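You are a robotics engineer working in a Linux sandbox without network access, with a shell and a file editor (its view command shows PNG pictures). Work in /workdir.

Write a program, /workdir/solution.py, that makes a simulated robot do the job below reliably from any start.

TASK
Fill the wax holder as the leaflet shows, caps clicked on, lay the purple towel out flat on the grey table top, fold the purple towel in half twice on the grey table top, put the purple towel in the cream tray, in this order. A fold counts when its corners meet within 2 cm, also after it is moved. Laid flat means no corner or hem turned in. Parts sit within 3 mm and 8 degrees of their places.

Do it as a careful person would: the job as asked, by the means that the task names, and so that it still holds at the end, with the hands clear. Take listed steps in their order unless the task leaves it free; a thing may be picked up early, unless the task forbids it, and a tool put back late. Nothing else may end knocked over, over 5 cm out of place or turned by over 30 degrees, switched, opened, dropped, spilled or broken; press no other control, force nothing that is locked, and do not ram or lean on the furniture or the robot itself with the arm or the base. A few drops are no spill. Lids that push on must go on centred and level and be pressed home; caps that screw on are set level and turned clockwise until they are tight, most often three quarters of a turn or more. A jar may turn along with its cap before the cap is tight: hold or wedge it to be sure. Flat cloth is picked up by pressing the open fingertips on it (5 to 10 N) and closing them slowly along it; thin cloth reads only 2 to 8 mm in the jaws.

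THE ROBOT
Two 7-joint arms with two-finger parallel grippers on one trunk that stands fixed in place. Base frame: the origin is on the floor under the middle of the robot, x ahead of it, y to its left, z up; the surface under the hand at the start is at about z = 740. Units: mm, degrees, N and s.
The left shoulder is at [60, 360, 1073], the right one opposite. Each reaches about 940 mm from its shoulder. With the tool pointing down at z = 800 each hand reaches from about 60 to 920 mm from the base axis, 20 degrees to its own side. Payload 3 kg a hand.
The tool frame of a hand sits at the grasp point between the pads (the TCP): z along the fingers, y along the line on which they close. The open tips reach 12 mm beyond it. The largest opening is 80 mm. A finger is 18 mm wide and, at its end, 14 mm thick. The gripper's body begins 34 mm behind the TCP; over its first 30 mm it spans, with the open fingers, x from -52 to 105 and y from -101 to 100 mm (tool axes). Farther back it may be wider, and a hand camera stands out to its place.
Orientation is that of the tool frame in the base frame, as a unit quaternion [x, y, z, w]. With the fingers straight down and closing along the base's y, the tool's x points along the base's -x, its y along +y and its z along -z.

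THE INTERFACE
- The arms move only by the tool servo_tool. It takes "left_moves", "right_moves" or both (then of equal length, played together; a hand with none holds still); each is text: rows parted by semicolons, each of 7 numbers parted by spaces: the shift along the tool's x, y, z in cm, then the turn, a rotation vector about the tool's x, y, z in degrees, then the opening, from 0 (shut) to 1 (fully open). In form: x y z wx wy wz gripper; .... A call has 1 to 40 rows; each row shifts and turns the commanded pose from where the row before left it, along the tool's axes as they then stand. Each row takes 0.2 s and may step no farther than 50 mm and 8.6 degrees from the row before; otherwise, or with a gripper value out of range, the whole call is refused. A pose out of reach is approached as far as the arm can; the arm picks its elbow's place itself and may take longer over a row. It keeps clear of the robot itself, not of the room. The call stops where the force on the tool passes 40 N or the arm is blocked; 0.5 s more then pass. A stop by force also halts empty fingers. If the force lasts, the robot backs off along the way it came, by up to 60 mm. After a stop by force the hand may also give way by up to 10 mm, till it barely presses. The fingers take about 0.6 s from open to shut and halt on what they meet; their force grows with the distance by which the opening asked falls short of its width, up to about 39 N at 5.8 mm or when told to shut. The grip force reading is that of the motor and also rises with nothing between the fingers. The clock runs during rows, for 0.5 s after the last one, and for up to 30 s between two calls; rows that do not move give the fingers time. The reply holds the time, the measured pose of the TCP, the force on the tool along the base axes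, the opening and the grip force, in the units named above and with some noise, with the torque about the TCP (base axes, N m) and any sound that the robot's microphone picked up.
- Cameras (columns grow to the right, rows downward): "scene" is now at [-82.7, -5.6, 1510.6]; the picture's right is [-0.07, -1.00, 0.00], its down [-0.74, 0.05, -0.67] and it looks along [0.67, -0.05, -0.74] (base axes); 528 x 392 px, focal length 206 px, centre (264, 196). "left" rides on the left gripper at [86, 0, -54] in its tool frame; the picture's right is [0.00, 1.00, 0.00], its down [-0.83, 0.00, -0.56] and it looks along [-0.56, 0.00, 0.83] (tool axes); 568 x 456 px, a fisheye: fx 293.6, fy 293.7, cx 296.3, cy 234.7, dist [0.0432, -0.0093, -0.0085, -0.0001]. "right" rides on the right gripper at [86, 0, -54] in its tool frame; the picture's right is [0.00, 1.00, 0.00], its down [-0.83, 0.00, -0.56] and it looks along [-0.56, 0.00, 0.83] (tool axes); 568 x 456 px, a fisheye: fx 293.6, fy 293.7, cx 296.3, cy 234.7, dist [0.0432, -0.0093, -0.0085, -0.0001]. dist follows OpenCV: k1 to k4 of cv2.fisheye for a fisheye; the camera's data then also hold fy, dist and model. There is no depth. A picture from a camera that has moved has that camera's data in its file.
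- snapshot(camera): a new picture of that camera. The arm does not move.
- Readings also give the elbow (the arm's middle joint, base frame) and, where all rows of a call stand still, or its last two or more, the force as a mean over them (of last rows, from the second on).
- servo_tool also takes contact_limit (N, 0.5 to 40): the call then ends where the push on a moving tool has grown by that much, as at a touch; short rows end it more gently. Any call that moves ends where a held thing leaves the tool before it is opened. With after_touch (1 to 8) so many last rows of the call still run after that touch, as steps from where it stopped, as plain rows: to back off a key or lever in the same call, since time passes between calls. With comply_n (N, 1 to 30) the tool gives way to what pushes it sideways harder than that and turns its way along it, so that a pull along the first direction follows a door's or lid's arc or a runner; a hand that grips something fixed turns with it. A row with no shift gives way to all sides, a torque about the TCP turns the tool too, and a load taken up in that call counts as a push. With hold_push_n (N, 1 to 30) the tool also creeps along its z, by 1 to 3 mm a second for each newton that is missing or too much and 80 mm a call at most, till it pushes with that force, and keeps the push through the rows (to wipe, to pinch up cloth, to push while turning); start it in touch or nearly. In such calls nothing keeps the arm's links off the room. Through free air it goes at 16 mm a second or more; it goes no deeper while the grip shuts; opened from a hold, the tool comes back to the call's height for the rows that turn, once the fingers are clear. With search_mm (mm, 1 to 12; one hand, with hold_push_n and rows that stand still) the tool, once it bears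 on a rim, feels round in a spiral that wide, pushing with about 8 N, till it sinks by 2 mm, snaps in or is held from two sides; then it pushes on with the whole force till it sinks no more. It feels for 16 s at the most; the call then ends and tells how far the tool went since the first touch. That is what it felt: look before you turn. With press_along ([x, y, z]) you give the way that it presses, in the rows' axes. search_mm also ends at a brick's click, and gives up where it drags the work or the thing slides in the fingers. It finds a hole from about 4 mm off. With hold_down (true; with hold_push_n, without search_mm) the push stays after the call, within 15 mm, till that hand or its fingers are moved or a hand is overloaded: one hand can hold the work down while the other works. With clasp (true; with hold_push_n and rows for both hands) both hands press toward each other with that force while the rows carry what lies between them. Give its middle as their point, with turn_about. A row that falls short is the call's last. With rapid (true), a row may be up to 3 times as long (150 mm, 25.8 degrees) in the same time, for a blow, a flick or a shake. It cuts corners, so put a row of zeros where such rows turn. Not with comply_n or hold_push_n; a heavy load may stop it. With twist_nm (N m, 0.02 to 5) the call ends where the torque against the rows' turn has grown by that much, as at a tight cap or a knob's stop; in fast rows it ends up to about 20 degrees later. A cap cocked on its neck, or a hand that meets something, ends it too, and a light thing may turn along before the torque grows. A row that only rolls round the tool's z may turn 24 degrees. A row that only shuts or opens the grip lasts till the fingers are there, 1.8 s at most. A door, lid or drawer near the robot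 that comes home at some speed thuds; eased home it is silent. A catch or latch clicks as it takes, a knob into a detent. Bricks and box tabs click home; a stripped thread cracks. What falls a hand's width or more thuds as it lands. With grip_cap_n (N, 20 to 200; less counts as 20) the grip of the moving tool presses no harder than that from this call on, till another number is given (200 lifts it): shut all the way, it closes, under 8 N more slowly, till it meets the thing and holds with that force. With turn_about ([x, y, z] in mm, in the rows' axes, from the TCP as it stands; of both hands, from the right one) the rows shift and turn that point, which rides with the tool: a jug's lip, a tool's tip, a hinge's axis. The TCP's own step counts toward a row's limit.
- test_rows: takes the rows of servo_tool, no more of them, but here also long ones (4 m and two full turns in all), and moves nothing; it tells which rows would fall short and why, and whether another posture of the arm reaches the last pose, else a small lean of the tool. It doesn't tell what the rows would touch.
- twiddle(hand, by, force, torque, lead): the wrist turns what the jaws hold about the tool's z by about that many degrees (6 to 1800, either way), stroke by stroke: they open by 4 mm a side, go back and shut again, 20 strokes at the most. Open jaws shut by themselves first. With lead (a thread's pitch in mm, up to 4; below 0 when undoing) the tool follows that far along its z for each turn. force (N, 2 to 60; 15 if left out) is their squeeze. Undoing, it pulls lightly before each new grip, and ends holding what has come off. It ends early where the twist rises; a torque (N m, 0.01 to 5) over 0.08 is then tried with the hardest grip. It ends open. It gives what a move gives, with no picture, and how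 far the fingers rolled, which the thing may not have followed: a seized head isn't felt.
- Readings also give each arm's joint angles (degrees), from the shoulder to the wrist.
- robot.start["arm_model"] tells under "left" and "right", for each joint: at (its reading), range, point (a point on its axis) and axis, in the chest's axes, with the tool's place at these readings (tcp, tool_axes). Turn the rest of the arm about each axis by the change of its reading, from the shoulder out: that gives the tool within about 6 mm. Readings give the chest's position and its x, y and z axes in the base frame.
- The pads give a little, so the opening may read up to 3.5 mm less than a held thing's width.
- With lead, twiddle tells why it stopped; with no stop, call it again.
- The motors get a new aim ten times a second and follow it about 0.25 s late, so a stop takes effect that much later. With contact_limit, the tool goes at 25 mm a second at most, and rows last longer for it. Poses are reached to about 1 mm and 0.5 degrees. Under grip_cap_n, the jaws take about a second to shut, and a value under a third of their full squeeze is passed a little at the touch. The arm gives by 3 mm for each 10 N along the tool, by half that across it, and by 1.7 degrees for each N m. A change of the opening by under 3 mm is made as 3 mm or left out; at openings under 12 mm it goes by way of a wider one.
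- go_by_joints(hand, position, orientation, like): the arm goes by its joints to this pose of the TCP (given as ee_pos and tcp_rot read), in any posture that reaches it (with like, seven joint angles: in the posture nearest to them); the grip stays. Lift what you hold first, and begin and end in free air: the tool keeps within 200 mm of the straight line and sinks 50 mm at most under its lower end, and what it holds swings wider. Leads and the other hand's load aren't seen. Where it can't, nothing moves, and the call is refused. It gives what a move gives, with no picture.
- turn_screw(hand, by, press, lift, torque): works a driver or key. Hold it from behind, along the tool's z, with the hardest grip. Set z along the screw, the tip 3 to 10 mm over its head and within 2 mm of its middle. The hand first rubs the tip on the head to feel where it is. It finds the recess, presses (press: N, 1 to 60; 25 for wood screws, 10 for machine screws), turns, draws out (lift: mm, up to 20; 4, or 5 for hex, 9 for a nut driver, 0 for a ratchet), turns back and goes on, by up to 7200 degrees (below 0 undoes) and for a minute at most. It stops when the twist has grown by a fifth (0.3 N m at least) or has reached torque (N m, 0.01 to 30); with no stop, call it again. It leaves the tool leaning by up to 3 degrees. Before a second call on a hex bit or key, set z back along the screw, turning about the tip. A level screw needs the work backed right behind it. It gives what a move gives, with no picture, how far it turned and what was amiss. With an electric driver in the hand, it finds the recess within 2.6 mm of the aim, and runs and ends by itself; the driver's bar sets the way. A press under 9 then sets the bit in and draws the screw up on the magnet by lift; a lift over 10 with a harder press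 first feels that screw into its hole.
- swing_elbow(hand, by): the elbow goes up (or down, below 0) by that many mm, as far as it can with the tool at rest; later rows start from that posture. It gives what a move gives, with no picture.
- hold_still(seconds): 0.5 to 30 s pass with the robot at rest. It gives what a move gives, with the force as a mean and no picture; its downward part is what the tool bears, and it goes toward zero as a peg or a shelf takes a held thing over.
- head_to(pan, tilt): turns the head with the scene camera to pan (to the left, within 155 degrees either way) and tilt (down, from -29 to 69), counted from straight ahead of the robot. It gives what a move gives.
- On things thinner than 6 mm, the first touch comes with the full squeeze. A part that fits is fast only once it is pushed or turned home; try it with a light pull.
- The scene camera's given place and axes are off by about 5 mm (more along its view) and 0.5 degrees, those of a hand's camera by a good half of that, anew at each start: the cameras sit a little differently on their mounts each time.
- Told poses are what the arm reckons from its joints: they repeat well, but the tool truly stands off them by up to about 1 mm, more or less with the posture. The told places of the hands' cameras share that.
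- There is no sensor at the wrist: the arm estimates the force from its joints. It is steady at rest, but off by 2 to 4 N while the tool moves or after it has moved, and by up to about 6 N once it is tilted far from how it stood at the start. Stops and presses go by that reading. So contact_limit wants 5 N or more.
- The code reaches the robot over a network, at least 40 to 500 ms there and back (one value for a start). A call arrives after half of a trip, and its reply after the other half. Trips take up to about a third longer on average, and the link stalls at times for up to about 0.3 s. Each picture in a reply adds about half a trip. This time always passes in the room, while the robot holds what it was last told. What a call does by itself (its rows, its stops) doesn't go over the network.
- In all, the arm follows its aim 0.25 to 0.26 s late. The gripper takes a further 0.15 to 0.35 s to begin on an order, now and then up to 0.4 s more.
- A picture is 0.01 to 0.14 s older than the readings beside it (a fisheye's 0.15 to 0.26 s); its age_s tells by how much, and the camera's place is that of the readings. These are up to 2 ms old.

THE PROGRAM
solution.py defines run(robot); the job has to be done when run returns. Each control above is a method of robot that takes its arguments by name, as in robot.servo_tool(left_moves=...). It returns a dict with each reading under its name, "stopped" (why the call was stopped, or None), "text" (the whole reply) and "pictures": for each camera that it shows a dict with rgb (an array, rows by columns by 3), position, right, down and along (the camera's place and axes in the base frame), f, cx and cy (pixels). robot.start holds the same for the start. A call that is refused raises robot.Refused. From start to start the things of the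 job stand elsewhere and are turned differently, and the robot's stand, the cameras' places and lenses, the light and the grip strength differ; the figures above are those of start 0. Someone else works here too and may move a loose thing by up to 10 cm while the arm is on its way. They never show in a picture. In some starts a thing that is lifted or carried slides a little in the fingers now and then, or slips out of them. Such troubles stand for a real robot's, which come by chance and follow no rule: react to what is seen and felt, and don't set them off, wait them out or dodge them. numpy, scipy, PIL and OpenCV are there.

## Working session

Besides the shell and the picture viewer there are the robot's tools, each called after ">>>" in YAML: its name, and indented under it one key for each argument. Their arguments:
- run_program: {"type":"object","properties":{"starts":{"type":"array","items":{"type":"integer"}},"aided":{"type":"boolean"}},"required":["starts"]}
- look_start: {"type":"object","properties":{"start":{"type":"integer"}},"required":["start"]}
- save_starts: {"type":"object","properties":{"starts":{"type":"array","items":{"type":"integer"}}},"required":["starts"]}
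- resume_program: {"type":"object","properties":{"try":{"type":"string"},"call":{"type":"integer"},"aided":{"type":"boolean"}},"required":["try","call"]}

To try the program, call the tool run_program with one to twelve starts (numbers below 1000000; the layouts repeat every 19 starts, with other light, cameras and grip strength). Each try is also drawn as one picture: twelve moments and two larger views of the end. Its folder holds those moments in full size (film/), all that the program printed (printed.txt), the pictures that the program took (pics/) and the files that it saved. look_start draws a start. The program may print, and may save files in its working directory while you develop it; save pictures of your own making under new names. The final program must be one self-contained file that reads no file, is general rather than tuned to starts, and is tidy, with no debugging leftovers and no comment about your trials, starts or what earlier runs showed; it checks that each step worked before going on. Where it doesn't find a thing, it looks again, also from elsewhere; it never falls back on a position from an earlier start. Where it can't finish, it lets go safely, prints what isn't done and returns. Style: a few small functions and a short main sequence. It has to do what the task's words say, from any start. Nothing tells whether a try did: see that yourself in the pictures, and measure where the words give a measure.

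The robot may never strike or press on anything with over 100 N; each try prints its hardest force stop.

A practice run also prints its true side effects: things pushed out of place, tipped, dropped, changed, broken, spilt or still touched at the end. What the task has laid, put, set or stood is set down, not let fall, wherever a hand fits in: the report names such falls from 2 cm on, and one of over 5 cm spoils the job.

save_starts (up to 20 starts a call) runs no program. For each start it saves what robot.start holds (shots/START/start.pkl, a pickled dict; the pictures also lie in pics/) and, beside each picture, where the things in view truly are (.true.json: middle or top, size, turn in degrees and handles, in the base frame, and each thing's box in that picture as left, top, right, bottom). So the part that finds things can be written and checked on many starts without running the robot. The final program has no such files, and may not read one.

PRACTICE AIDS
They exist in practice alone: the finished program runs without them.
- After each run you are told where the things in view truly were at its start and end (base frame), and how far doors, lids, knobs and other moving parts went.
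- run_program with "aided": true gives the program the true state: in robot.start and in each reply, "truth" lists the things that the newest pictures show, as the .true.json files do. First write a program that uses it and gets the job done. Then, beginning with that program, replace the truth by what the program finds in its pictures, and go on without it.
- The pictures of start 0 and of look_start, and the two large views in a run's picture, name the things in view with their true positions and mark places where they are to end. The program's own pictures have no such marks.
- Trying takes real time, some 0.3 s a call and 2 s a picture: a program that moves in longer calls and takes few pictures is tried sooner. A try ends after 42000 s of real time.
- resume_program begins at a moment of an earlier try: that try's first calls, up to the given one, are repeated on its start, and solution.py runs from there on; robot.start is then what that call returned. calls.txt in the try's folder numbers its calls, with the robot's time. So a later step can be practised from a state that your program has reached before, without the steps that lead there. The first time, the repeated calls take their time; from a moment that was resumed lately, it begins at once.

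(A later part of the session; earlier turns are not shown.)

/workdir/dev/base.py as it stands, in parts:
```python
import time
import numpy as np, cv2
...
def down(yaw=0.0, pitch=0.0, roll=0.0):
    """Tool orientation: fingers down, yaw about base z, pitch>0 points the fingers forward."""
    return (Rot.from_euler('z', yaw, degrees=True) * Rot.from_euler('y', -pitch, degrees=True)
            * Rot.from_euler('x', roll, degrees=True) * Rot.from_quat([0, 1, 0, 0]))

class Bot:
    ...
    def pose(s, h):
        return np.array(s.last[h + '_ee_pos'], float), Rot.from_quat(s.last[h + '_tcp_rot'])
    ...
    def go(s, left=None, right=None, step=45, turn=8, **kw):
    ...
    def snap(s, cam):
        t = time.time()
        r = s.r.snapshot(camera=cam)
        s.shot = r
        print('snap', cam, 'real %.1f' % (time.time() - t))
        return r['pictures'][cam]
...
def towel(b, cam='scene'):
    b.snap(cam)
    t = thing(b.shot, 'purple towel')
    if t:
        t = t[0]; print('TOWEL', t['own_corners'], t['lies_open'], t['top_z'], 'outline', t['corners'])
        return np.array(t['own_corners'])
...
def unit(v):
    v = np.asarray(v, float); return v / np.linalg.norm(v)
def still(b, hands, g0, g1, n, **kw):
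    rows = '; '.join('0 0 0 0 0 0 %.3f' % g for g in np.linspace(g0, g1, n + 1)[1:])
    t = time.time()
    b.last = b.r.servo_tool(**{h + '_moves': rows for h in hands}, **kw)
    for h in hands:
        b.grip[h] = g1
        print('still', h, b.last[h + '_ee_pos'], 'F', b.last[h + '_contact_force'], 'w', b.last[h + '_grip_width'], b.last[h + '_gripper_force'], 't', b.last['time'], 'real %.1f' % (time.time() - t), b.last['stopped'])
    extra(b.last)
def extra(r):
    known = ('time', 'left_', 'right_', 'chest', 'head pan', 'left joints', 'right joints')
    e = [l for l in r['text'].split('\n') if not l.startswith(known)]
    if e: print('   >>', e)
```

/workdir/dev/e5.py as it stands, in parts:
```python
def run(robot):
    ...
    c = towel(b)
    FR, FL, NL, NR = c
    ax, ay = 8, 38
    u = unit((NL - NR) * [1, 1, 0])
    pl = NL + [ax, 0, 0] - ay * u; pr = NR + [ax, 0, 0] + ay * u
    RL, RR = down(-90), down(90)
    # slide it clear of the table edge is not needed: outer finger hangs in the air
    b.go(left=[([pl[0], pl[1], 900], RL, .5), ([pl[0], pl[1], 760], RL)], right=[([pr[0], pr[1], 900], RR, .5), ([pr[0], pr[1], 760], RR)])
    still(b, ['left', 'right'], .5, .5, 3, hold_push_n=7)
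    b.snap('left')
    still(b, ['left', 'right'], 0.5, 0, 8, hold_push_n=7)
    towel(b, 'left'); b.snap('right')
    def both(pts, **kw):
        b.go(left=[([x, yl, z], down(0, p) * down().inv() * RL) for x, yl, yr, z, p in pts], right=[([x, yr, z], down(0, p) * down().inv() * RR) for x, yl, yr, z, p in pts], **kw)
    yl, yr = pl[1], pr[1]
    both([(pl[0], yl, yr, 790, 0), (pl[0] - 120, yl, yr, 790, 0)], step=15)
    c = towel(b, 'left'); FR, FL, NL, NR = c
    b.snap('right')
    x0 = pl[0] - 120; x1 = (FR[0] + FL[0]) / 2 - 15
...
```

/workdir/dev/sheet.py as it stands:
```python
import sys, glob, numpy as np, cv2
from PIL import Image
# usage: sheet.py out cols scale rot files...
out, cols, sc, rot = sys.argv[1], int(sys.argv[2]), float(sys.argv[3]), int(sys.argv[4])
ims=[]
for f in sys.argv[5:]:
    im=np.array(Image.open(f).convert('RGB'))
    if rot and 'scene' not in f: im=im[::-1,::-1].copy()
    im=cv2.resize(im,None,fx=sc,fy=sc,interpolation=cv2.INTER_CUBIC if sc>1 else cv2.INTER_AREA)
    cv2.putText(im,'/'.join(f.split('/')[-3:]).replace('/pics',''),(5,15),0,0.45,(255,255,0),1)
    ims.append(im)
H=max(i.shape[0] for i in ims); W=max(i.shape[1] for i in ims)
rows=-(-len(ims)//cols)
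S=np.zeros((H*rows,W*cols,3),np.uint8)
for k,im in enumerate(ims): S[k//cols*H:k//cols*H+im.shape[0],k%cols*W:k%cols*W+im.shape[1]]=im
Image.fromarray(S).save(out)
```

View /workdir/dev/a.png

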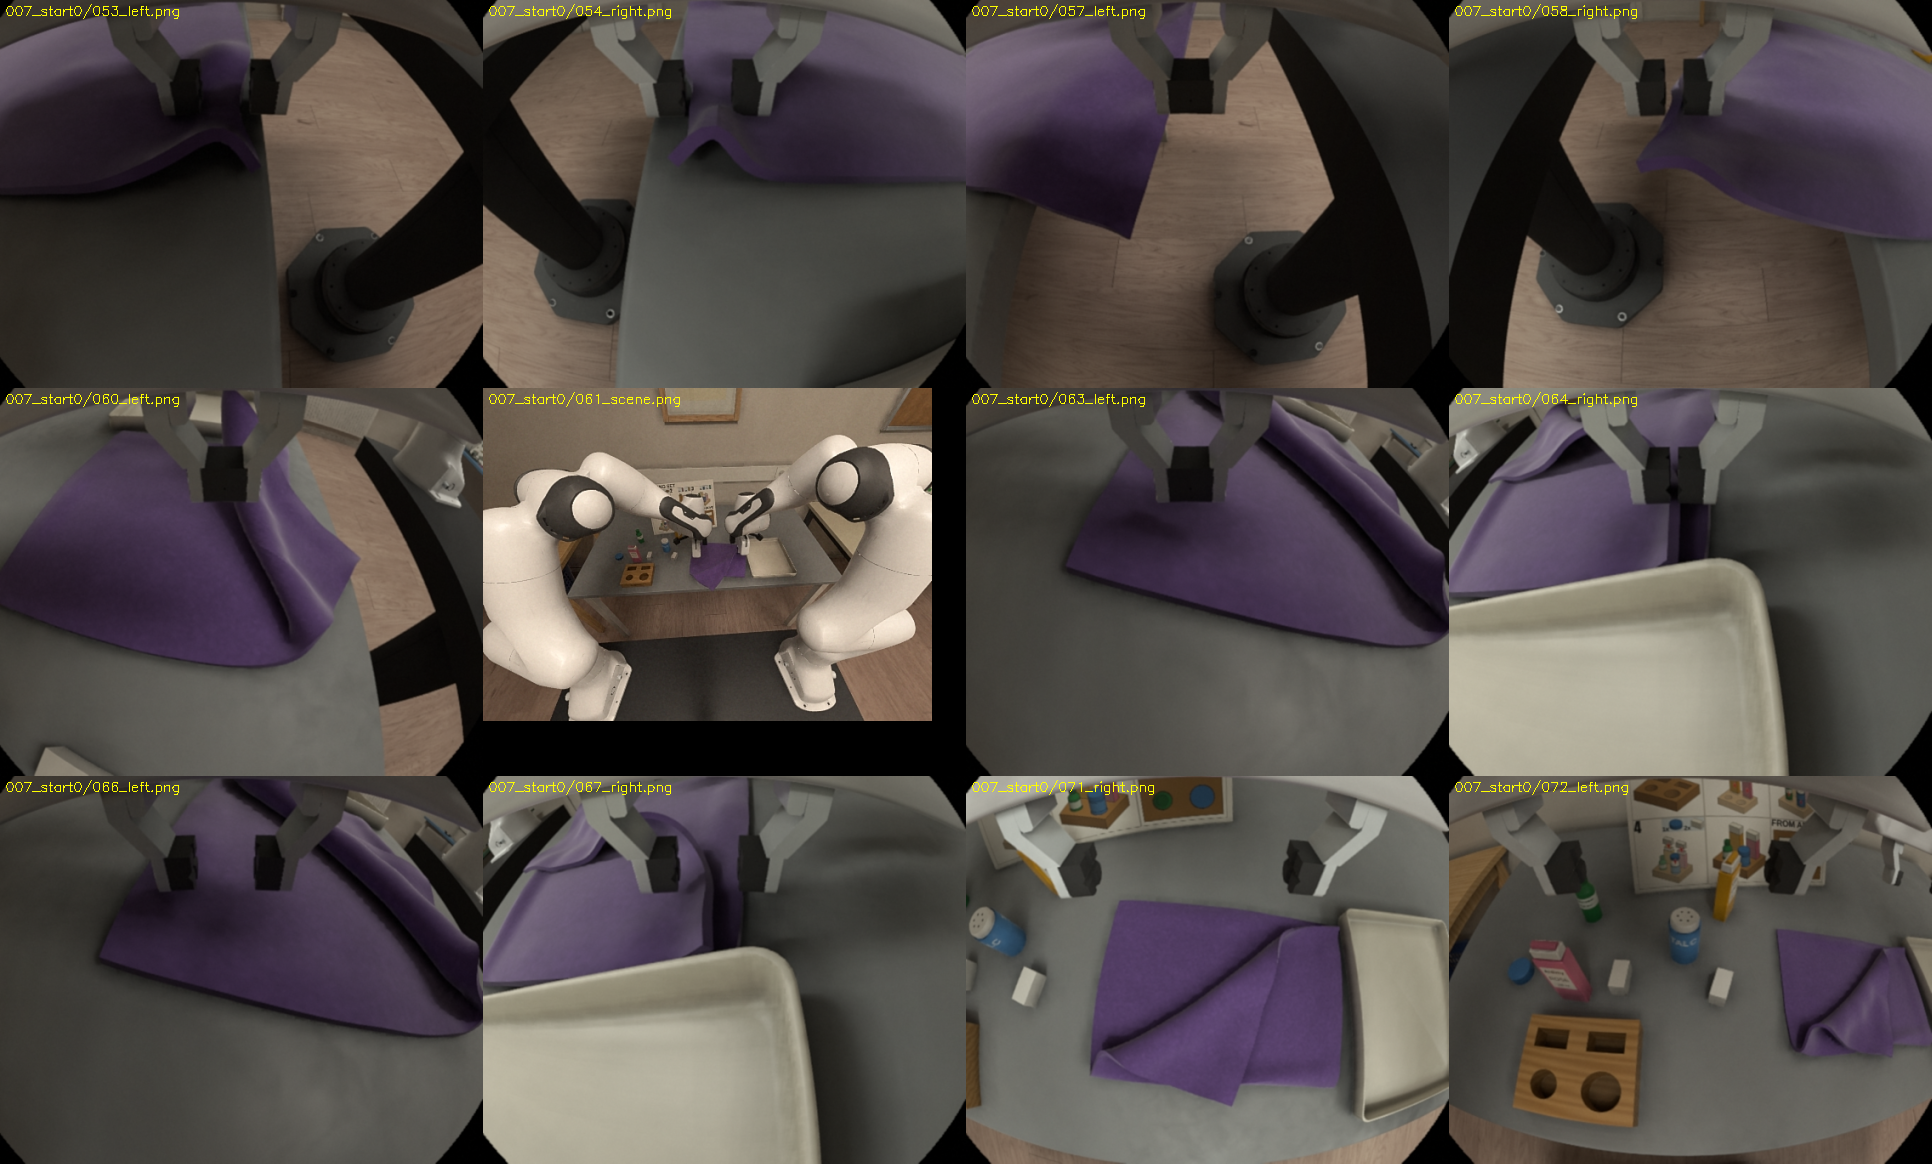

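```bash
cd /workdir; cat >> dev/base.py <<'E'
def shut(b, hands, g0, n=3):
    still(b, hands, g0, g0, 3, hold_push_n=7)
    for k in range(3):
        still(b, hands, g0, 0, n, hold_push_n=7)
        if not b.last['stopped']: break
        g0, n = 0, 1
E
sed -i "s/    still(b, \['left', 'right'\], .5, .5, 3, hold_push_n=7)//; s/    still(b, \['left', 'right'\], 0.5, 0, 8, hold_push_n=7)/    shut(b, ['left', 'right'], .5, 1)/" dev/e5.py; cat dev/base.py dev/e5.py > solution.py
```

```text
(no output)
```

>>> resume_program:
  try: "runs/005_start0"
  call: 35
  aided: true

```text
start 0: the program ran to its end; ended at 75 s after 23 calls; force stops 0; side effects: none; picture: runs/008_start0/film.png
truly, at the start (base frame, mm): wooden holder middle [481.0, 319.0, 757.0], turned -90.0 degrees; yellow wax cartridge middle [759.0, 122.0, 800.0], turned 152.0 degrees; pink wax cartridge middle [592.0, 348.0, 800.0], turned -95.0 degrees; green oil bottle middle [751.0, 357.0, 788.0], turned -103.0 degrees; blue talc shaker middle [667.0, 192.0, 780.0], turned 85.0 degrees; cartridge cap middle [614.0, 282.0, 753.0], turned -4.0 degrees; cartridge cap middle [600.0, 142.0, 753.0], turned -19.0 degrees; talc cap middle [625.0, 460.0, 748.0], turned -159.0 degrees; purple towel middle [575.0, -109.0, 766.0], its own corners [[517.0, -181.0, 743.0], [609.0, -105.0, 742.0], [653.0, 21.0, 756.0], [438.0, -98.0, 744.0]], 27% lying open; grey table top top [760.0, -50.0, 740.0], turned -90.0 degrees; cream tray inside top [565.0, -385.0, 744.0], turned -90.0 degrees; cream tray middle [565.0, -385.0, 754.0], turned -90.0 degrees; waxing leaflet middle [933.0, 91.0, 873.0], turned -82.0 degrees
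truly, at the end (base frame, mm): wooden holder middle [481.0, 319.0, 757.0], turned -90.0 degrees; yellow wax cartridge middle [759.0, 122.0, 800.0], turned 152.0 degrees; pink wax cartridge middle [592.0, 348.0, 800.0], turned -95.0 degrees; green oil bottle middle [751.0, 357.0, 788.0], turned -103.0 degrees; blue talc shaker middle [667.0, 192.0, 780.0], turned 85.0 degrees; cartridge cap middle [614.0, 282.0, 753.0], turned -4.0 degrees; cartridge cap middle [600.0, 142.0, 753.0], turned -19.0 degrees; talc cap middle [625.0, 460.0, 748.0], turned -159.0 degrees; purple towel middle [573.0, -124.0, 748.0], its own corners [[660.0, -265.0, 743.0], [708.0, 18.0, 743.0], [440.0, -124.0, 743.0], [687.0, -257.0, 766.0]], 52% lying open; grey table top top [760.0, -50.0, 740.0], turned -90.0 degrees; cream tray inside top [565.0, -385.0, 744.0], turned -90.0 degrees; waxing leaflet middle [933.0, 91.0, 873.0], turned -82.0 degrees; cream tray middle [565.0, -385.0, 754.0], turned -90.0 degrees
.5 None []
go right n 11 aim [ 281. -170.  790.] at [279.6, -171.1, 786.9] F [-1.0, -0.8, 0.0] w 3.7 39.0 t 60.8 real 6.5 None []
snap left real 0.8
TOWEL [[655.0, -265.0, 743.0], [708.0, 18.0, 743.0], [324.0, 64.0, 678.0], [268.0, -198.0, 776.0]] 0.94 791.0 outline [[708.0, 18.0, 743.0], [324.0, 64.0, 678.0], [268.0, -198.0, 776.0], [655.0, -265.0, 743.0]]
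snap right real 0.8
go left n 17 aim [522.    4.8 860.6] at [521.6, 3.9, 860.9] F [-1.0, -0.3, 0.6] w 0.0 29.8 t 65.0 real 8.9 None []
go right n 17 aim [ 522.  -205.6  860.6] at [521.9, -205.0, 862.0] F [0.2, -0.1, 0.1] w 3.7 38.7 t 65.0 real 8.9 None []
snap left real 1.0
TOWEL [[655.0, -265.0, 743.0], [708.0, 18.0, 743.0], [353.0, -63.0, 732.0], [510.0, -233.0, 852.0]] 0.66 866.0 outline [[708.0, 18.0, 743.0], [457.0, 40.0, 765.0], [430.0, -233.0, 759.0], [655.0, -265.0, 743.0]]
snap scene real 0.5
go left n 12 aim [666.5 -20.  770. ] at [666.1, -20.0, 769.2] F [-1.4, 0.3, 0.8] w 0.0 30.3 t 68.3 real 7.2 None []
go right n 12 aim [ 666.5 -227.   770. ] at [666.5, -226.1, 769.2] F [-0.4, -0.4, 1.2] w 3.7 38.9 t 68.3 real 7.2 None []
snap left real 0.8
TOWEL [[659.0, -265.0, 743.0], [708.0, 18.0, 743.0], [442.0, -126.0, 743.0], [655.0, -255.0, 760.0]] 0.51 776.0 outline [[708.0, 18.0, 743.0], [504.0, 41.0, 755.0], [478.0, -246.0, 743.0], [659.0, -265.0, 743.0]]
snap right real 0.9
still left [666.2, -19.9, 769.2] F [-1.3, 0.0, 0.6] w 23.9 0.1 t 69.7 real 2.6 None
still right [666.2, -225.8, 768.8] F [-0.1, -0.7, 0.6] w 23.6 0.1 t 69.7 real 2.6 None
snap left real 0.7
TOWEL [[660.0, -265.0, 743.0], [708.0, 18.0, 743.0], [440.0, -124.0, 743.0], [678.0, -251.0, 780.0]] 0.52 780.0 outline [[708.0, 18.0, 743.0], [503.0, 41.0, 754.0], [478.0, -246.0, 743.0], [677.0, -254.0, 763.0]]
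snap right real 0.8
go left n 5 aim [696.5 -20.  830. ] at [696.9, -20.5, 829.9] F [0.7, -1.0, 0.1] w 23.9 0.1 t 71.5 real 3.4 None []
go right n 5 aim [ 696.5 -227.   830. ] at [697.3, -227.4, 830.5] F [-1.0, -0.3, 0.0] w 23.6 0.0 t 71.5 real 3.4 None []
go left n 12 aim [ 520.  200. 1000.] at [519.4, 199.7, 999.7] F [0.4, -1.1, 0.6] w 80.0 0.0 t 74.8 real 1.9 None []
go right n 12 aim [620. -70. 950.] at [618.7, -70.0, 949.7] F [-0.7, -1.8, -0.6] w 80.0 0.0 t 74.8 real 1.9 None []
snap right real 0.6
TOWEL [[660.0, -265.0, 743.0], [708.0, 18.0, 743.0], [440.0, -124.0, 743.0], [687.0, -257.0, 766.0]] 0.52 781.0 outline [[708.0, 18.0, 743.0], [503.0, 41.0, 754.0], [478.0, -246.0, 743.0], [687.0, -257.0, 766.0]]
snap left real 0.6
```

```bash
cd /workdir; d=$(ls -d runs/* | tail -1); cat $d/printed.txt | grep -v ^snap | head -9; python3 dev/sheet.py dev/a.png 4 0.85 1 $(ls $d/pics/*.png | tail -n 12)
```

```text
TOWEL [[812.0, -199.0, 743.0], [798.0, 97.0, 743.0], [392.0, 84.0, 743.0], [400.0, -208.0, 745.0]] 1.0 747.0 outline [[812.0, -199.0, 743.0], [798.0, 97.0, 743.0], [392.0, 84.0, 743.0], [400.0, -208.0, 745.0]]
go left n 16 aim [401.  46. 760.] at [400.2, 44.5, 761.0] F [-0.3, -0.7, 0.5] w 40.0 0.1 t 55.0 real 2.0 None []
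go right n 16 aim [ 407. -170.  760.] at [407.3, -169.8, 760.3] F [-0.6, -0.5, -0.1] w 40.0 0.1 t 55.0 real 2.0 None []
still left [400.6, 44.5, 756.0] F [-1.4, 0.7, 7.3] w 39.7 0.0 t 56.3 real 1.9 None
still right [407.4, -169.8, 755.8] F [-0.1, -0.8, 4.7] w 40.0 0.1 t 56.3 real 1.9 None
still left [402.1, 43.7, 756.7] F [2.0, -0.4, 7.0] w 0.0 30.1 t 57.7 real 3.3 None
still right [408.6, -169.0, 756.9] F [1.6, 0.5, 9.3] w 3.7 38.8 t 57.7 real 3.3 None
TOWEL [[794.0, -198.0, 743.0], [785.0, 99.0, 743.0], [400.0, 80.0, 744.0], [398.0, -197.0, 745.0]] 0.95 760.0 outline [[794.0, -198.0, 743.0], [785.0, 99.0, 743.0], [400.0, 80.0, 744.0], [398.0, -197.0, 745.0]]
go left n 11 aim [281.  46. 790.] at [279.3, 46.6, 787.0] F [-1.0, 0.0, -0.4] w 0.0 30.2 t 60.8 real 6.5 None []
```

View /workdir/dev/a.png

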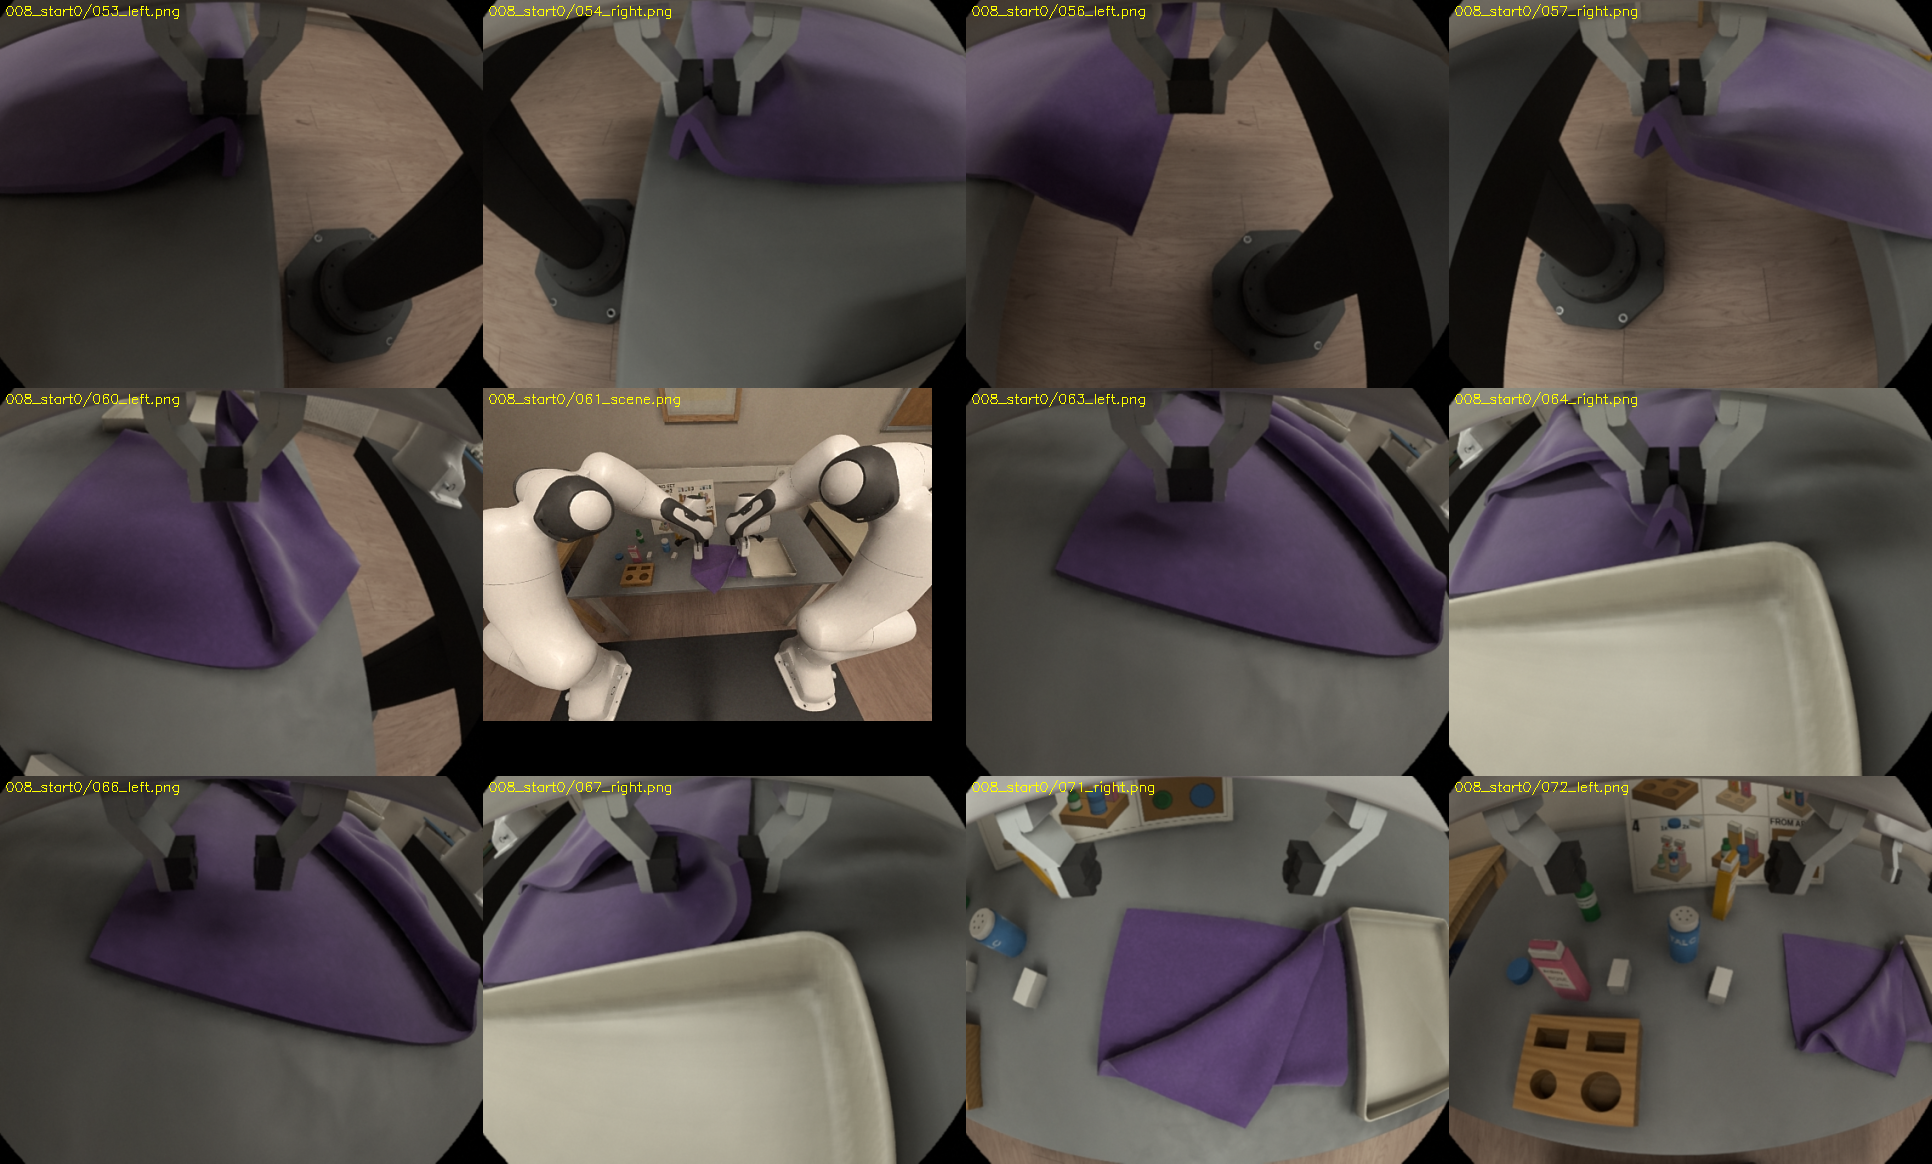

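```bash
cd /workdir; sed -i 's/^                print(.go., h/                if VERB: print("go", h/; s/^        print(.snap.*$//; s/^        print(.still., h/        if VERB: print("still", h/; s/^import time$/import time\nVERB = True/' dev/base.py; sed -i "s/t = t\[0\]; print('TOWEL'/t = t[0]\n        if VERB: print('TOWEL'/" dev/base.py; cat > dev/e6.py <<'E'
def run(robot):
    global VERB
    VERB = False
    b = Bot(robot)
    b.go(left=[([450, 300, 1000], down(0))], right=[([600, -200, 900], down(0))])
    rng = np.random.default_rng(1)
    k = 0
    for d, w, n in [(8, 40, 1), (15, 50, 1), (15, 50, 4), (28, 40, 4), (30, 50, 1), (0, 60, 1), (0, 40, 1), (-6, 40, 1), (8, 30, 1)]:
      for rep in range(3):
        c = towel(b, 'right')
        if c is None: c = towel(b)
        FR, FL, NL, NR = c
        A, B = (FR, NR) if k % 2 else (NR, FR); k += 1
        u = unit((B - A) * [1, 1, 0]); v = unit(((FL + NL) - (FR + NR)) * [1, 1, 0])
        along = 30 + 7 * rep
        p = A + along * u + d * v
        R = down(np.degrees(np.arctan2(v[1], v[0])) - 90)
        b.go(right=[([p[0], p[1], 800], R, w / 80), ([p[0], p[1], 758], R)])
        shut(b, ['right'], w / 80, n)
        w0, f0, z0 = b.last['right_grip_width'], b.last['right_gripper_force'], b.last['right_ee_pos'][2]
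        q = p - v * (w / 2 - 3 + (3 if k % 2 else -3))
        b.go(right=[([p[0], p[1], 785], R, 0), ([q[0], q[1], 785], R, 0)], step=20)
        c2 = towel(b, 'right'); A2 = c2[0 if A is FR else 3]
        w1, f1 = b.last['right_grip_width'], b.last['right_gripper_force']
        rel = A2 - b.pose('right')[0]
        b.go(right=[([q[0], q[1], 762], R, 0), (None, None, .4), (None, None, .4), ([q[0], q[1], 830], R, .4)], step=25)
        c3 = towel(b, 'right'); A3 = c3[0 if A is FR else 3]
        print('d %d w %d n %d along %d | z %.1f w %.1f f %.0f | lifted w %.1f f %.0f corner rel u %.0f v %.0f z %.0f | after: v rel tcp %.0f z %.0f moved v %.0f' % (d, w, n, along, z0, w0, f0, w1, f1, rel @ u, rel @ v, rel[2], (A3 - q) @ v, A3[2], (A3 - A) @ v))
E
cat dev/base.py dev/e6.py > solution.py
```

```text
(no output)
```

>>> resume_program:
  try: "runs/005_start0"
  call: 35
  aided: true

```text
start 0: the program ran to its end; ended at 344 s after 218 calls; force stops 3, the hardest at 114 N; side effects: wx tray was pushed out of place; picture: runs/009_start0/film.png
truly, at the start (base frame, mm): wooden holder middle [481.0, 319.0, 757.0], turned -90.0 degrees; yellow wax cartridge middle [759.0, 122.0, 800.0], turned 152.0 degrees; pink wax cartridge middle [592.0, 348.0, 800.0], turned -95.0 degrees; green oil bottle middle [751.0, 357.0, 788.0], turned -103.0 degrees; blue talc shaker middle [667.0, 192.0, 780.0], turned 85.0 degrees; cartridge cap middle [614.0, 282.0, 753.0], turned -4.0 degrees; cartridge cap middle [600.0, 142.0, 753.0], turned -19.0 degrees; talc cap middle [625.0, 460.0, 748.0], turned -159.0 degrees; purple towel middle [575.0, -109.0, 766.0], its own corners [[517.0, -181.0, 743.0], [609.0, -105.0, 742.0], [653.0, 21.0, 756.0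], [438.0, -98.0, 744.0]], 27% lying open; grey table top top [760.0, -50.0, 740.0], turned -90.0 degrees; cream tray inside top [565.0, -385.0, 744.0], turned -90.0 degrees; cream tray middle [565.0, -385.0, 754.0], turned -90.0 degrees; waxing leaflet middle [933.0, 91.0, 873.0], turned -82.0 degrees
truly, at the end (base frame, mm): wooden holder middle [481.0, 319.0, 757.0], turned -90.0 degrees; yellow wax cartridge middle [759.0, 122.0, 800.0], turned 152.0 degrees; pink wax cartridge middle [592.0, 348.0, 800.0], turned -95.0 degrees; green oil bottle middle [751.0, 357.0, 788.0], turned -103.0 degrees; blue talc shaker middle [667.0, 192.0, 780.0], turned 85.0 degrees; cartridge cap middle [614.0, 282.0, 753.0], turned -4.0 degrees; cartridge cap middle [600.0, 142.0, 753.0], turned -19.0 degrees; talc cap middle [625.0, 460.0, 748.0], turned -159.0 degrees; purple towel middle [600.0, -312.0, 746.0], its own corners [[756.0, -487.0, 744.0], [814.0, -200.0, 743.0], [404.0, -173.0, 743.0], [426.0, -390.0, 791.0]], 85% lying open; grey table top top [760.0, -50.0, 740.0], turned -90.0 degrees; cream tray inside top [531.0, -542.0, 744.0], turned -94.0 degrees; cream tray middle [531.0, -542.0, 754.0], turned -94.0 degrees
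ifted w 5.3 f 39 corner rel u -27 v 5 z -2 | after: v rel tcp 0 z 760 moved v -41
   >> ['stops so far: 2, the hardest at 114 N']
   >> ['stops so far: 2, the hardest at 114 N']
d 0 w 60 n 1 along 44 | z 756.3 w 2.2 f 39 | lifted w 0.0 f 30 corner rel u -55 v -20 z -18 | after: v rel tcp 1 z 763 moved v -13
   >> ['stops so far: 3, the hardest at 114 N', 'stopped in row 3 (right hand): the force on the tool passed its limit at 40 N (the readings are from after the stop); the commanded pose is now the measured one']
   >> ['stops so far: 3, the hardest at 114 N']
d 0 w 40 n 1 along 30 | z 756.2 w 5.3 f 40 | lifted w 5.3 f 39 corner rel u -28 v 3 z 5 | after: v rel tcp -1 z 762 moved v -29
   >> ['stops so far: 3, the hardest at 114 N']
   >> ['stops so far: 3, the hardest at 114 N']
d 0 w 40 n 1 along 37 | z 755.8 w 0.0 f 28 | lifted w 0.0 f 28 corner rel u -45 v -2 z -39 | after: v rel tcp -3 z 743 moved v -10
   >> ['stops so far: 3, the hardest at 114 N']
   >> ['stops so far: 3, the hardest at 114 N']
d 0 w 40 n 1 along 44 | z 756.0 w 5.6 f 39 | lifted w 5.3 f 39 corner rel u -42 v 4 z 6 | after: v rel tcp -1 z 768 moved v -31
   >> ['stops so far: 3, the hardest at 114 N']
   >> ['stops so far: 3, the hardest at 114 N']
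d -6 w 40 n 1 along 30 | z 755.4 w 0.0 f 27 | lifted w 0.0 f 27 corner rel u -31 v 4 z -38 | after: v rel tcp 3 z 743 moved v -13
   >> ['stops so far: 3, the hardest at 114 N']
   >> ['stops so far: 3, the hardest at 114 N']
d -6 w 40 n 1 along 37 | z 756.1 w 5.6 f 39 | lifted w 5.3 f 39 corner rel u -30 v 5 z 12 | after: v rel tcp -2 z 773 moved v -34
   >> ['stops so far: 3, the hardest at 114 N']
   >> ['stops so far: 3, the hardest at 114 N']
d -6 w 40 n 1 along 44 | z 755.9 w 0.0 f 27 | lifted w 0.0 f 27 corner rel u -48 v 5 z -38 | after: v rel tcp 5 z 743 moved v -12
   >> ['stops so far: 3, the hardest at 114 N']
   >> ['stops so far: 3, the hardest at 114 N']
d 8 w 30 n 1 along 30 | z 756.0 w 5.6 f 40 | lifted w 5.6 f 38 corner rel u -29 v 9 z 24 | after: v rel tcp 8 z 784 moved v -3
   >> ['stops so far: 3, the hardest at 114 N']
   >> ['stops so far: 3, the hardest at 114 N']
d 8 w 30 n 1 along 37 | z 755.6 w 2.8 f 39 | lifted w 2.8 f 39 corner rel u -30 v -8 z -4 | after: v rel tcp -24 z 746 moved v -20
   >> ['stops so far: 3, the hardest at 114 N']
   >> ['stops so far: 3, the hardest at 114 N']
d 8 w 30 n 1 along 44 | z 756.0 w 5.6 f 39 | lifted w 5.6 f 39 corner rel u -35 v 18 z 37 | after: v rel tcp 23 z 791 moved v 8
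```

```bash
cd /workdir; d=$(ls -d runs/* | tail -1); cat $d/printed.txt | head -12
```

```text
d 8 w 40 n 1 along 30 | z 756.2 w 2.5 f 39 | lifted w 2.2 f 39 corner rel u -28 v -5 z -13 | after: v rel tcp -8 z 748 moved v -20
d 8 w 40 n 1 along 37 | z 755.7 w 0.0 f 31 | lifted w 0.0 f 30 corner rel u -38 v 4 z -37 | after: v rel tcp 4 z 743 moved v -2
d 8 w 40 n 1 along 44 | z 757.3 w 3.1 f 39 | lifted w 2.5 f 39 corner rel u -38 v 5 z 8 | after: v rel tcp -16 z 751 moved v -28
d 15 w 50 n 1 along 30 | z 755.2 w 4.3 f 39 | lifted w 4.3 f 39 corner rel u -21 v -16 z -11 | after: v rel tcp -35 z 743 moved v -40
   >> ['stops so far: 1, the hardest at 114 N']
   >> ['stops so far: 1, the hardest at 114 N']
d 15 w 50 n 1 along 37 | z 780.0 w 0.0 f 31 | lifted w 0.0 f 30 corner rel u -35 v 17 z -21 | after: v rel tcp 31 z 768 moved v 21
   >> ['stops so far: 1, the hardest at 114 N']
   >> ['stops so far: 1, the hardest at 114 N']
d 15 w 50 n 1 along 44 | z 755.2 w 4.3 f 39 | lifted w 4.3 f 39 corner rel u -37 v -17 z -13 | after: v rel tcp -39 z 743 moved v -40
   >> ['stops so far: 1, the hardest at 114 N']
   >> ['stops so far: 1, the hardest at 114 N']
```

```bash
cd /workdir; grep -v '>>' runs/009_start0/printed.txt | head -18; sed -i "s/'left joints', 'right joints')/'left joints', 'right joints', 'stops so far')/" dev/base.py; cat > dev/e6.py <<'E'
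def run(robot):
    global VERB
    VERB = False
    b = Bot(robot)
    b.go(left=[([450, 300, 1000], down(0))], right=[([600, -200, 900], down(0))])
    k = 0
    for d, w, n in [(12, 44, 1), (15, 50, 1), (15, 50, 5), (28, 44, 1), (10, 60, 1)]:
      for rep in range(4):
        c = towel(b, 'right')
        if c is None: c = towel(b)
        FR, FL, NL, NR = c
        A, B = (FR, NR) if k % 2 else (NR, FR); k += 1
        u = unit((B - A) * [1, 1, 0]); v = unit(((FL + NL) - (FR + NR)) * [1, 1, 0])
        along = 30 + 5 * rep
        p = A + along * u + d * v
        R = down(np.degrees(np.arctan2(v[1], v[0])) - 90)
        b.go(right=[([p[0], p[1], 800], R, w / 80), ([p[0], p[1], 758], R, None, 4)])
        shut(b, ['right'], w / 80, n)
        w0, f0, z0 = b.last['right_grip_width'], b.last['right_gripper_force'], b.last['right_ee_pos'][2]
        q = p - v * np.clip(A[1] + 200 + 5, -10, 20)
        b.go(right=[([p[0], p[1], 795], R, 0), ([q[0], q[1], 795], R, 0)], step=20)
        c2 = towel(b, 'right'); A2 = c2[0 if A is FR else 3]
        w1, f1 = b.last['right_grip_width'], b.last['right_gripper_force']
        rel = A2 - b.pose('right')[0]
        b.go(right=[([q[0], q[1], 764], R, 0), (None, None, .4), (None, None, .4), ([q[0], q[1], 830], R, .4)], step=20)
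        c3 = towel(b, 'right'); A3 = c3[0 if A is FR else 3]
        print('d %d w %d n %d along %d | z %.1f w %.1f f %.0f | lifted w %.1f f %.0f corner rel u %.0f v %.0f z %.0f | after: v rel tcp %.0f z %.0f y %.0f' % (d, w, n, along, z0, w0, f0, w1, f1, rel @ u, rel @ v, rel[2], (A3 - q) @ v, A3[2], A3[1]))
        if A3[1] < -235: return
E
cat dev/base.py dev/e6.py > solution.py
```

```text
d 8 w 40 n 1 along 30 | z 756.2 w 2.5 f 39 | lifted w 2.2 f 39 corner rel u -28 v -5 z -13 | after: v rel tcp -8 z 748 moved v -20
d 8 w 40 n 1 along 37 | z 755.7 w 0.0 f 31 | lifted w 0.0 f 30 corner rel u -38 v 4 z -37 | after: v rel tcp 4 z 743 moved v -2
d 8 w 40 n 1 along 44 | z 757.3 w 3.1 f 39 | lifted w 2.5 f 39 corner rel u -38 v 5 z 8 | after: v rel tcp -16 z 751 moved v -28
d 15 w 50 n 1 along 30 | z 755.2 w 4.3 f 39 | lifted w 4.3 f 39 corner rel u -21 v -16 z -11 | after: v rel tcp -35 z 743 moved v -40
d 15 w 50 n 1 along 37 | z 780.0 w 0.0 f 31 | lifted w 0.0 f 30 corner rel u -35 v 17 z -21 | after: v rel tcp 31 z 768 moved v 21
d 15 w 50 n 1 along 44 | z 755.2 w 4.3 f 39 | lifted w 4.3 f 39 corner rel u -37 v -17 z -13 | after: v rel tcp -39 z 743 moved v -40
d 15 w 50 n 4 along 30 | z 756.2 w 5.6 f 39 | lifted w 5.6 f 39 corner rel u -15 v 12 z 31 | after: v rel tcp 9 z 791 moved v -4
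d 15 w 50 n 4 along 37 | z 755.4 w 4.3 f 39 | lifted w 4.3 f 39 corner rel u -35 v -13 z -10 | after: v rel tcp -39 z 743 moved v -38
d 15 w 50 n 4 along 44 | z 757.3 w 6.8 f 39 | lifted w 6.8 f 39 corner rel u -36 v 14 z 43 | after: v rel tcp 19 z 797 moved v 1
d 28 w 40 n 4 along 30 | z 756.3 w 3.4 f 39 | lifted w 3.1 f 38 corner rel u -28 v -14 z -20 | after: v rel tcp -41 z 743 moved v -21
d 28 w 40 n 4 along 37 | z 758.3 w 4.3 f 39 | lifted w 4.3 f 39 corner rel u -38 v -16 z -5 | after: v rel tcp -32 z 774 moved v -32
d 28 w 40 n 4 along 44 | z 756.2 w 1.2 f 2 | lifted w 0.6 f 0 corner rel u -40 v -26 z -39 | after: v rel tcp -24 z 743 moved v -3
d 30 w 50 n 1 along 30 | z 779.8 w 0.0 f 30 | lifted w 0.0 f 30 corner rel u -33 v 18 z -12 | after: v rel tcp 38 z 767 moved v 39
d 30 w 50 n 1 along 37 | z 758.1 w 4.3 f 39 | lifted w 4.3 f 40 corner rel u -19 v -30 z -6 | after: v rel tcp -49 z 744 moved v -29
d 30 w 50 n 1 along 44 | z 761.8 w 8.7 f 38 | lifted w 8.7 f 39 corner rel u -39 v 1 z 1 | after: v rel tcp -3 z 762 moved v -10
d 0 w 60 n 1 along 30 | z 756.2 w 1.9 f 39 | lifted w 1.9 f 39 corner rel u -13 v 8 z 13 | after: v rel tcp -12 z 766 moved v -28
d 0 w 60 n 1 along 37 | z 760.9 w 5.3 f 39 | lifted w 5.3 f 39 corner rel u -27 v 5 z -2 | after: v rel tcp 0 z 760 moved v -41
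d 0 w 60 n 1 along 44 | z 756.3 w 2.2 f 39 | lifted w 0.0 f 30 corner rel u -55 v -20 z -18 | after: v rel tcp 1 z 763 moved v -13
```

>>> resume_program:
  try: "runs/005_start0"
  call: 35
  aided: true

```text
start 0: the program ran to its end; ended at 82 s after 25 calls; force stops 0; side effects: none; picture: runs/010_start0/film.png
truly, at the start (base frame, mm): wooden holder middle [481.0, 319.0, 757.0], turned -90.0 degrees; yellow wax cartridge middle [759.0, 122.0, 800.0], turned 152.0 degrees; pink wax cartridge middle [592.0, 348.0, 800.0], turned -95.0 degrees; green oil bottle middle [751.0, 357.0, 788.0], turned -103.0 degrees; blue talc shaker middle [667.0, 192.0, 780.0], turned 85.0 degrees; cartridge cap middle [614.0, 282.0, 753.0], turned -4.0 degrees; cartridge cap middle [600.0, 142.0, 753.0], turned -19.0 degrees; talc cap middle [625.0, 460.0, 748.0], turned -159.0 degrees; purple towel middle [575.0, -109.0, 766.0], its own corners [[517.0, -181.0, 743.0], [609.0, -105.0, 742.0], [653.0, 21.0, 756.0], [438.0, -98.0, 744.0]], 27% lying open; grey table top top [760.0, -50.0, 740.0], turned -90.0 degrees; cream tray inside top [565.0, -385.0, 744.0], turned -90.0 degrees; cream tray middle [565.0, -385.0, 754.0], turned -90.0 degrees; waxing leaflet middle [933.0, 91.0, 873.0], turned -82.0 degrees
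truly, at the end (base frame, mm): wooden holder middle [481.0, 319.0, 757.0], turned -90.0 degrees; yellow wax cartridge middle [759.0, 122.0, 800.0], turned 152.0 degrees; pink wax cartridge middle [592.0, 348.0, 800.0], turned -95.0 degrees; green oil bottle middle [751.0, 357.0, 788.0], turned -103.0 degrees; blue talc shaker middle [667.0, 192.0, 780.0], turned 85.0 degrees; cartridge cap middle [614.0, 282.0, 753.0], turned -4.0 degrees; cartridge cap middle [600.0, 142.0, 753.0], turned -19.0 degrees; talc cap middle [625.0, 460.0, 748.0], turned -159.0 degrees; purple towel middle [595.0, -80.0, 743.0], its own corners [[806.0, -214.0, 743.0], [789.0, 81.0, 743.0], [379.0, 36.0, 742.0], [407.0, -248.0, 747.0]], 98% lying open; grey table top top [760.0, -50.0, 740.0], turned -90.0 degrees; cream tray inside top [565.0, -385.0, 744.0], turned -90.0 degrees; cream tray middle [565.0, -385.0, 754.0], turned -90.0 degrees
d 12 w 44 n 1 along 30 | z 755.5 w 4.0 f 39 | lifted w 4.0 f 39 corner rel u -21 v -11 z -3 | after: v rel tcp -34 z 743 y -227
d 12 w 44 n 1 along 35 | z 756.0 w 2.5 f 39 | lifted w 2.5 f 39 corner rel u -26 v -11 z -21 | after: v rel tcp -20 z 743 y -214
d 12 w 44 n 1 along 40 | z 755.8 w 4.0 f 39 | lifted w 4.0 f 39 corner rel u -25 v -11 z 1 | after: v rel tcp -39 z 747 y -248
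```

```bash
cd /workdir; cat > dev/e5.py <<'E'
def run(robot):
    b = Bot(robot)
    c = towel(b)
    FR, FL, NL, NR = c
    ax, ay = 14, 36
    u = unit((NL - NR) * [1, 1, 0])
    pl = NL + [ax, 0, 0] - ay * u; pr = NR + [ax, 0, 0] + ay * u
    RL, RR = down(-90), down(90)
    b.go(left=[([pl[0], pl[1], 900], RL, .6), ([pl[0], pl[1], 780], RL), ([pl[0], pl[1], 758], RL, None, 3)], right=[([pr[0], pr[1], 900], RR, .6), ([pr[0], pr[1], 780], RR), ([pr[0], pr[1], 758], RR, None, 3)])
    shut(b, ['left', 'right'], .6, 1)
    towel(b, 'left'); b.snap('right')
    def both(pts, **kw):
        b.go(left=[([xl, yl, z], down(0, p) * down().inv() * RL) for xl, xr, yl, yr, z, p in pts], right=[([xr, yr, z], down(0, p) * down().inv() * RR) for xl, xr, yl, yr, z, p in pts], **kw)
    yl, yr = pl[1], pr[1]
    x0 = pl[0] - 120
    both([(pl[0], pr[0], yl, yr, 775, 0), (x0, x0, yl, yr, 775, 0)], step=15)
    c = towel(b, 'left'); FR, FL, NL, NR = c
    b.snap('right')
    print('free', FL[0] - x0, FR[0] - x0)
    xl = FL[0] - (409 - (FL[0] - x0)); xr = FR[0] - (409 - (FR[0] - x0))
    pts = []
    for a in np.linspace(0, 1, 9)[1:]:
        pts.append((x0 + (xl - x0) * a, x0 + (xr - x0) * a, yl + a * (FL[1] - ay - yl), yr + a * (FR[1] + ay - yr), 775 - 5 * a + 110 * np.sin(np.pi * a), 0))
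    both(pts[:5], step=18); towel(b, 'left'); b.snap('scene')
    both(pts[5:], step=18); towel(b, 'left'); b.snap('right'); b.snap('scene')
    still(b, ['left', 'right'], 0, 0.4, 1)
    towel(b, 'left'); b.snap('right')
    both([(pts[-1][0] + 10, pts[-1][1] + 10, *pts[-1][2:4], 830, 0)], step=15)
    b.go(left=[([520, 200, 1000], down(0, 0), 1)], right=[([620, -70, 950], down(0, -20), 1)])
    towel(b, 'right'); b.snap('left')
E
cat dev/base.py dev/e5.py > solution.py
```

```text
(no output)
```

>>> resume_program:
  try: "runs/005_start0"
  call: 35
  aided: true

```text
start 0: the program ran to its end; ended at 76 s after 23 calls; force stops 0; side effects: none; picture: runs/011_start0/film.png
truly, at the start (base frame, mm): wooden holder middle [481.0, 319.0, 757.0], turned -90.0 degrees; yellow wax cartridge middle [759.0, 122.0, 800.0], turned 152.0 degrees; pink wax cartridge middle [592.0, 348.0, 800.0], turned -95.0 degrees; green oil bottle middle [751.0, 357.0, 788.0], turned -103.0 degrees; blue talc shaker middle [667.0, 192.0, 780.0], turned 85.0 degrees; cartridge cap middle [614.0, 282.0, 753.0], turned -4.0 degrees; cartridge cap middle [600.0, 142.0, 753.0], turned -19.0 degrees; talc cap middle [625.0, 460.0, 748.0], turned -159.0 degrees; purple towel middle [575.0, -109.0, 766.0], its own corners [[517.0, -181.0, 743.0], [609.0, -105.0, 742.0], [653.0, 21.0, 756.0], [438.0, -98.0, 744.0]], 27% lying open; grey table top top [760.0, -50.0, 740.0], turned -90.0 degrees; cream tray inside top [565.0, -385.0, 744.0], turned -90.0 degrees; cream tray middle [565.0, -385.0, 754.0], turned -90.0 degrees; waxing leaflet middle [933.0, 91.0, 873.0], turned -82.0 degrees
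truly, at the end (base frame, mm): wooden holder middle [481.0, 319.0, 757.0], turned -90.0 degrees; yellow wax cartridge middle [759.0, 122.0, 800.0], turned 152.0 degrees; pink wax cartridge middle [592.0, 348.0, 800.0], turned -95.0 degrees; green oil bottle middle [751.0, 357.0, 788.0], turned -103.0 degrees; blue talc shaker middle [667.0, 192.0, 780.0], turned 85.0 degrees; cartridge cap middle [614.0, 282.0, 753.0], turned -4.0 degrees; cartridge cap middle [600.0, 142.0, 753.0], turned -19.0 degrees; talc cap middle [625.0, 460.0, 748.0], turned -159.0 degrees; purple towel middle [569.0, -49.0, 746.0], its own corners [[670.0, -195.0, 743.0], [660.0, 101.0, 743.0], [659.0, 103.0, 752.0], [677.0, -192.0, 757.0]], 51% lying open; grey table top top [760.0, -50.0, 740.0], turned -90.0 degrees; cream tray inside top [565.0, -385.0, 744.0], turned -90.0 degrees; waxing leaflet middle [933.0, 91.0, 873.0], turned -82.0 degrees; cream tray middle [565.0, -385.0, 754.0], turned -90.0 degrees
.0, 743.0], [391.0, 77.0, 745.0], [400.0, -199.0, 743.0]]
go left n 11 aim [287.  48. 775.] at [286.4, 48.0, 773.1] F [0.3, 0.6, -0.1] w 4.3 39.1 t 62.4 real 6.0 None []
go right n 11 aim [ 287. -172.  775.] at [286.1, -172.7, 773.9] F [0.4, -0.6, 0.3] w 4.3 38.8 t 62.4 real 6.0 None []
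TOWEL [[668.0, -195.0, 743.0], [660.0, 101.0, 743.0], [271.0, 80.0, 762.0], [274.0, -202.0, 760.0]] 0.95 777.0 outline [[668.0, -195.0, 743.0], [660.0, 101.0, 743.0], [271.0, 80.0, 762.0], [274.0, -202.0, 760.0]]
free 373.0140685856526 381.0140685856526
go left n 17 aim [497.6  58.6 873.5] at [497.0, 58.8, 873.3] F [-0.7, -1.4, 0.1] w 4.3 39.4 t 66.7 real 7.1 None []
go right n 17 aim [ 507.6 -163.9  873.5] at [507.0, -163.5, 873.9] F [-1.3, -0.1, -0.5] w 4.3 39.0 t 66.7 real 7.1 None []
TOWEL [[668.0, -195.0, 743.0], [660.0, 101.0, 743.0], [482.0, 90.0, 862.0], [495.0, -192.0, 860.0]] 0.56 877.0 outline [[668.0, -195.0, 743.0], [660.0, 101.0, 743.0], [435.0, 95.0, 743.0], [444.0, -200.0, 749.0]]
go left n 11 aim [624.  65. 770.] at [623.9, 63.1, 770.5] F [-0.9, -1.6, 0.3] w 4.3 38.8 t 69.7 real 7.9 None []
go right n 11 aim [ 640. -159.  770.] at [639.7, -160.0, 770.3] F [-0.5, 0.1, 0.1] w 4.3 38.4 t 69.7 real 7.9 None []
TOWEL [[670.0, -195.0, 743.0], [660.0, 101.0, 743.0], [608.0, 94.0, 759.0], [627.0, -188.0, 757.0]] 0.51 774.0 outline [[670.0, -195.0, 743.0], [660.0, 101.0, 743.0], [454.0, 95.0, 745.0], [473.0, -200.0, 758.0]]
still left [623.9, 63.8, 770.3] F [-0.3, -0.4, -0.2] w 32.2 0.0 t 71.2 real 3.3 None
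still right [639.3, -159.6, 769.5] F [0.3, -0.5, 0.2] w 32.2 0.0 t 71.2 real 3.3 None
TOWEL [[670.0, -195.0, 743.0], [660.0, 101.0, 743.0], [631.0, 99.0, 782.0], [650.0, -185.0, 787.0]] 0.51 787.0 outline [[670.0, -195.0, 743.0], [660.0, 101.0, 743.0], [454.0, 95.0, 745.0], [472.0, -200.0, 758.0]]
go left n 5 aim [634.  65. 830.] at [634.4, 64.7, 829.6] F [-0.2, -0.7, -0.5] w 32.2 0.0 t 73.0 real 2.4 None []
go right n 5 aim [ 650. -159.  830.] at [649.7, -159.2, 830.5] F [-0.3, -0.9, 0.7] w 32.2 0.1 t 73.0 real 2.4 None []
go left n 12 aim [ 520.  200. 1000.] at [520.8, 201.1, 999.9] F [0.2, -0.7, -0.1] w 79.7 0.0 t 76.0 real 1.3 None []
go right n 12 aim [620. -70. 950.] at [621.0, -70.1, 948.9] F [-0.2, -0.6, -0.7] w 80.0 0.1 t 76.0 real 1.3 None []
TOWEL [[670.0, -195.0, 743.0], [660.0, 101.0, 743.0], [659.0, 103.0, 752.0], [677.0, -192.0, 757.0]] 0.51 758.0 outline [[677.0, -192.0, 757.0], [659.0, 103.0, 752.0], [454.0, 95.0, 745.0], [472.0, -200.0, 758.0]]
```

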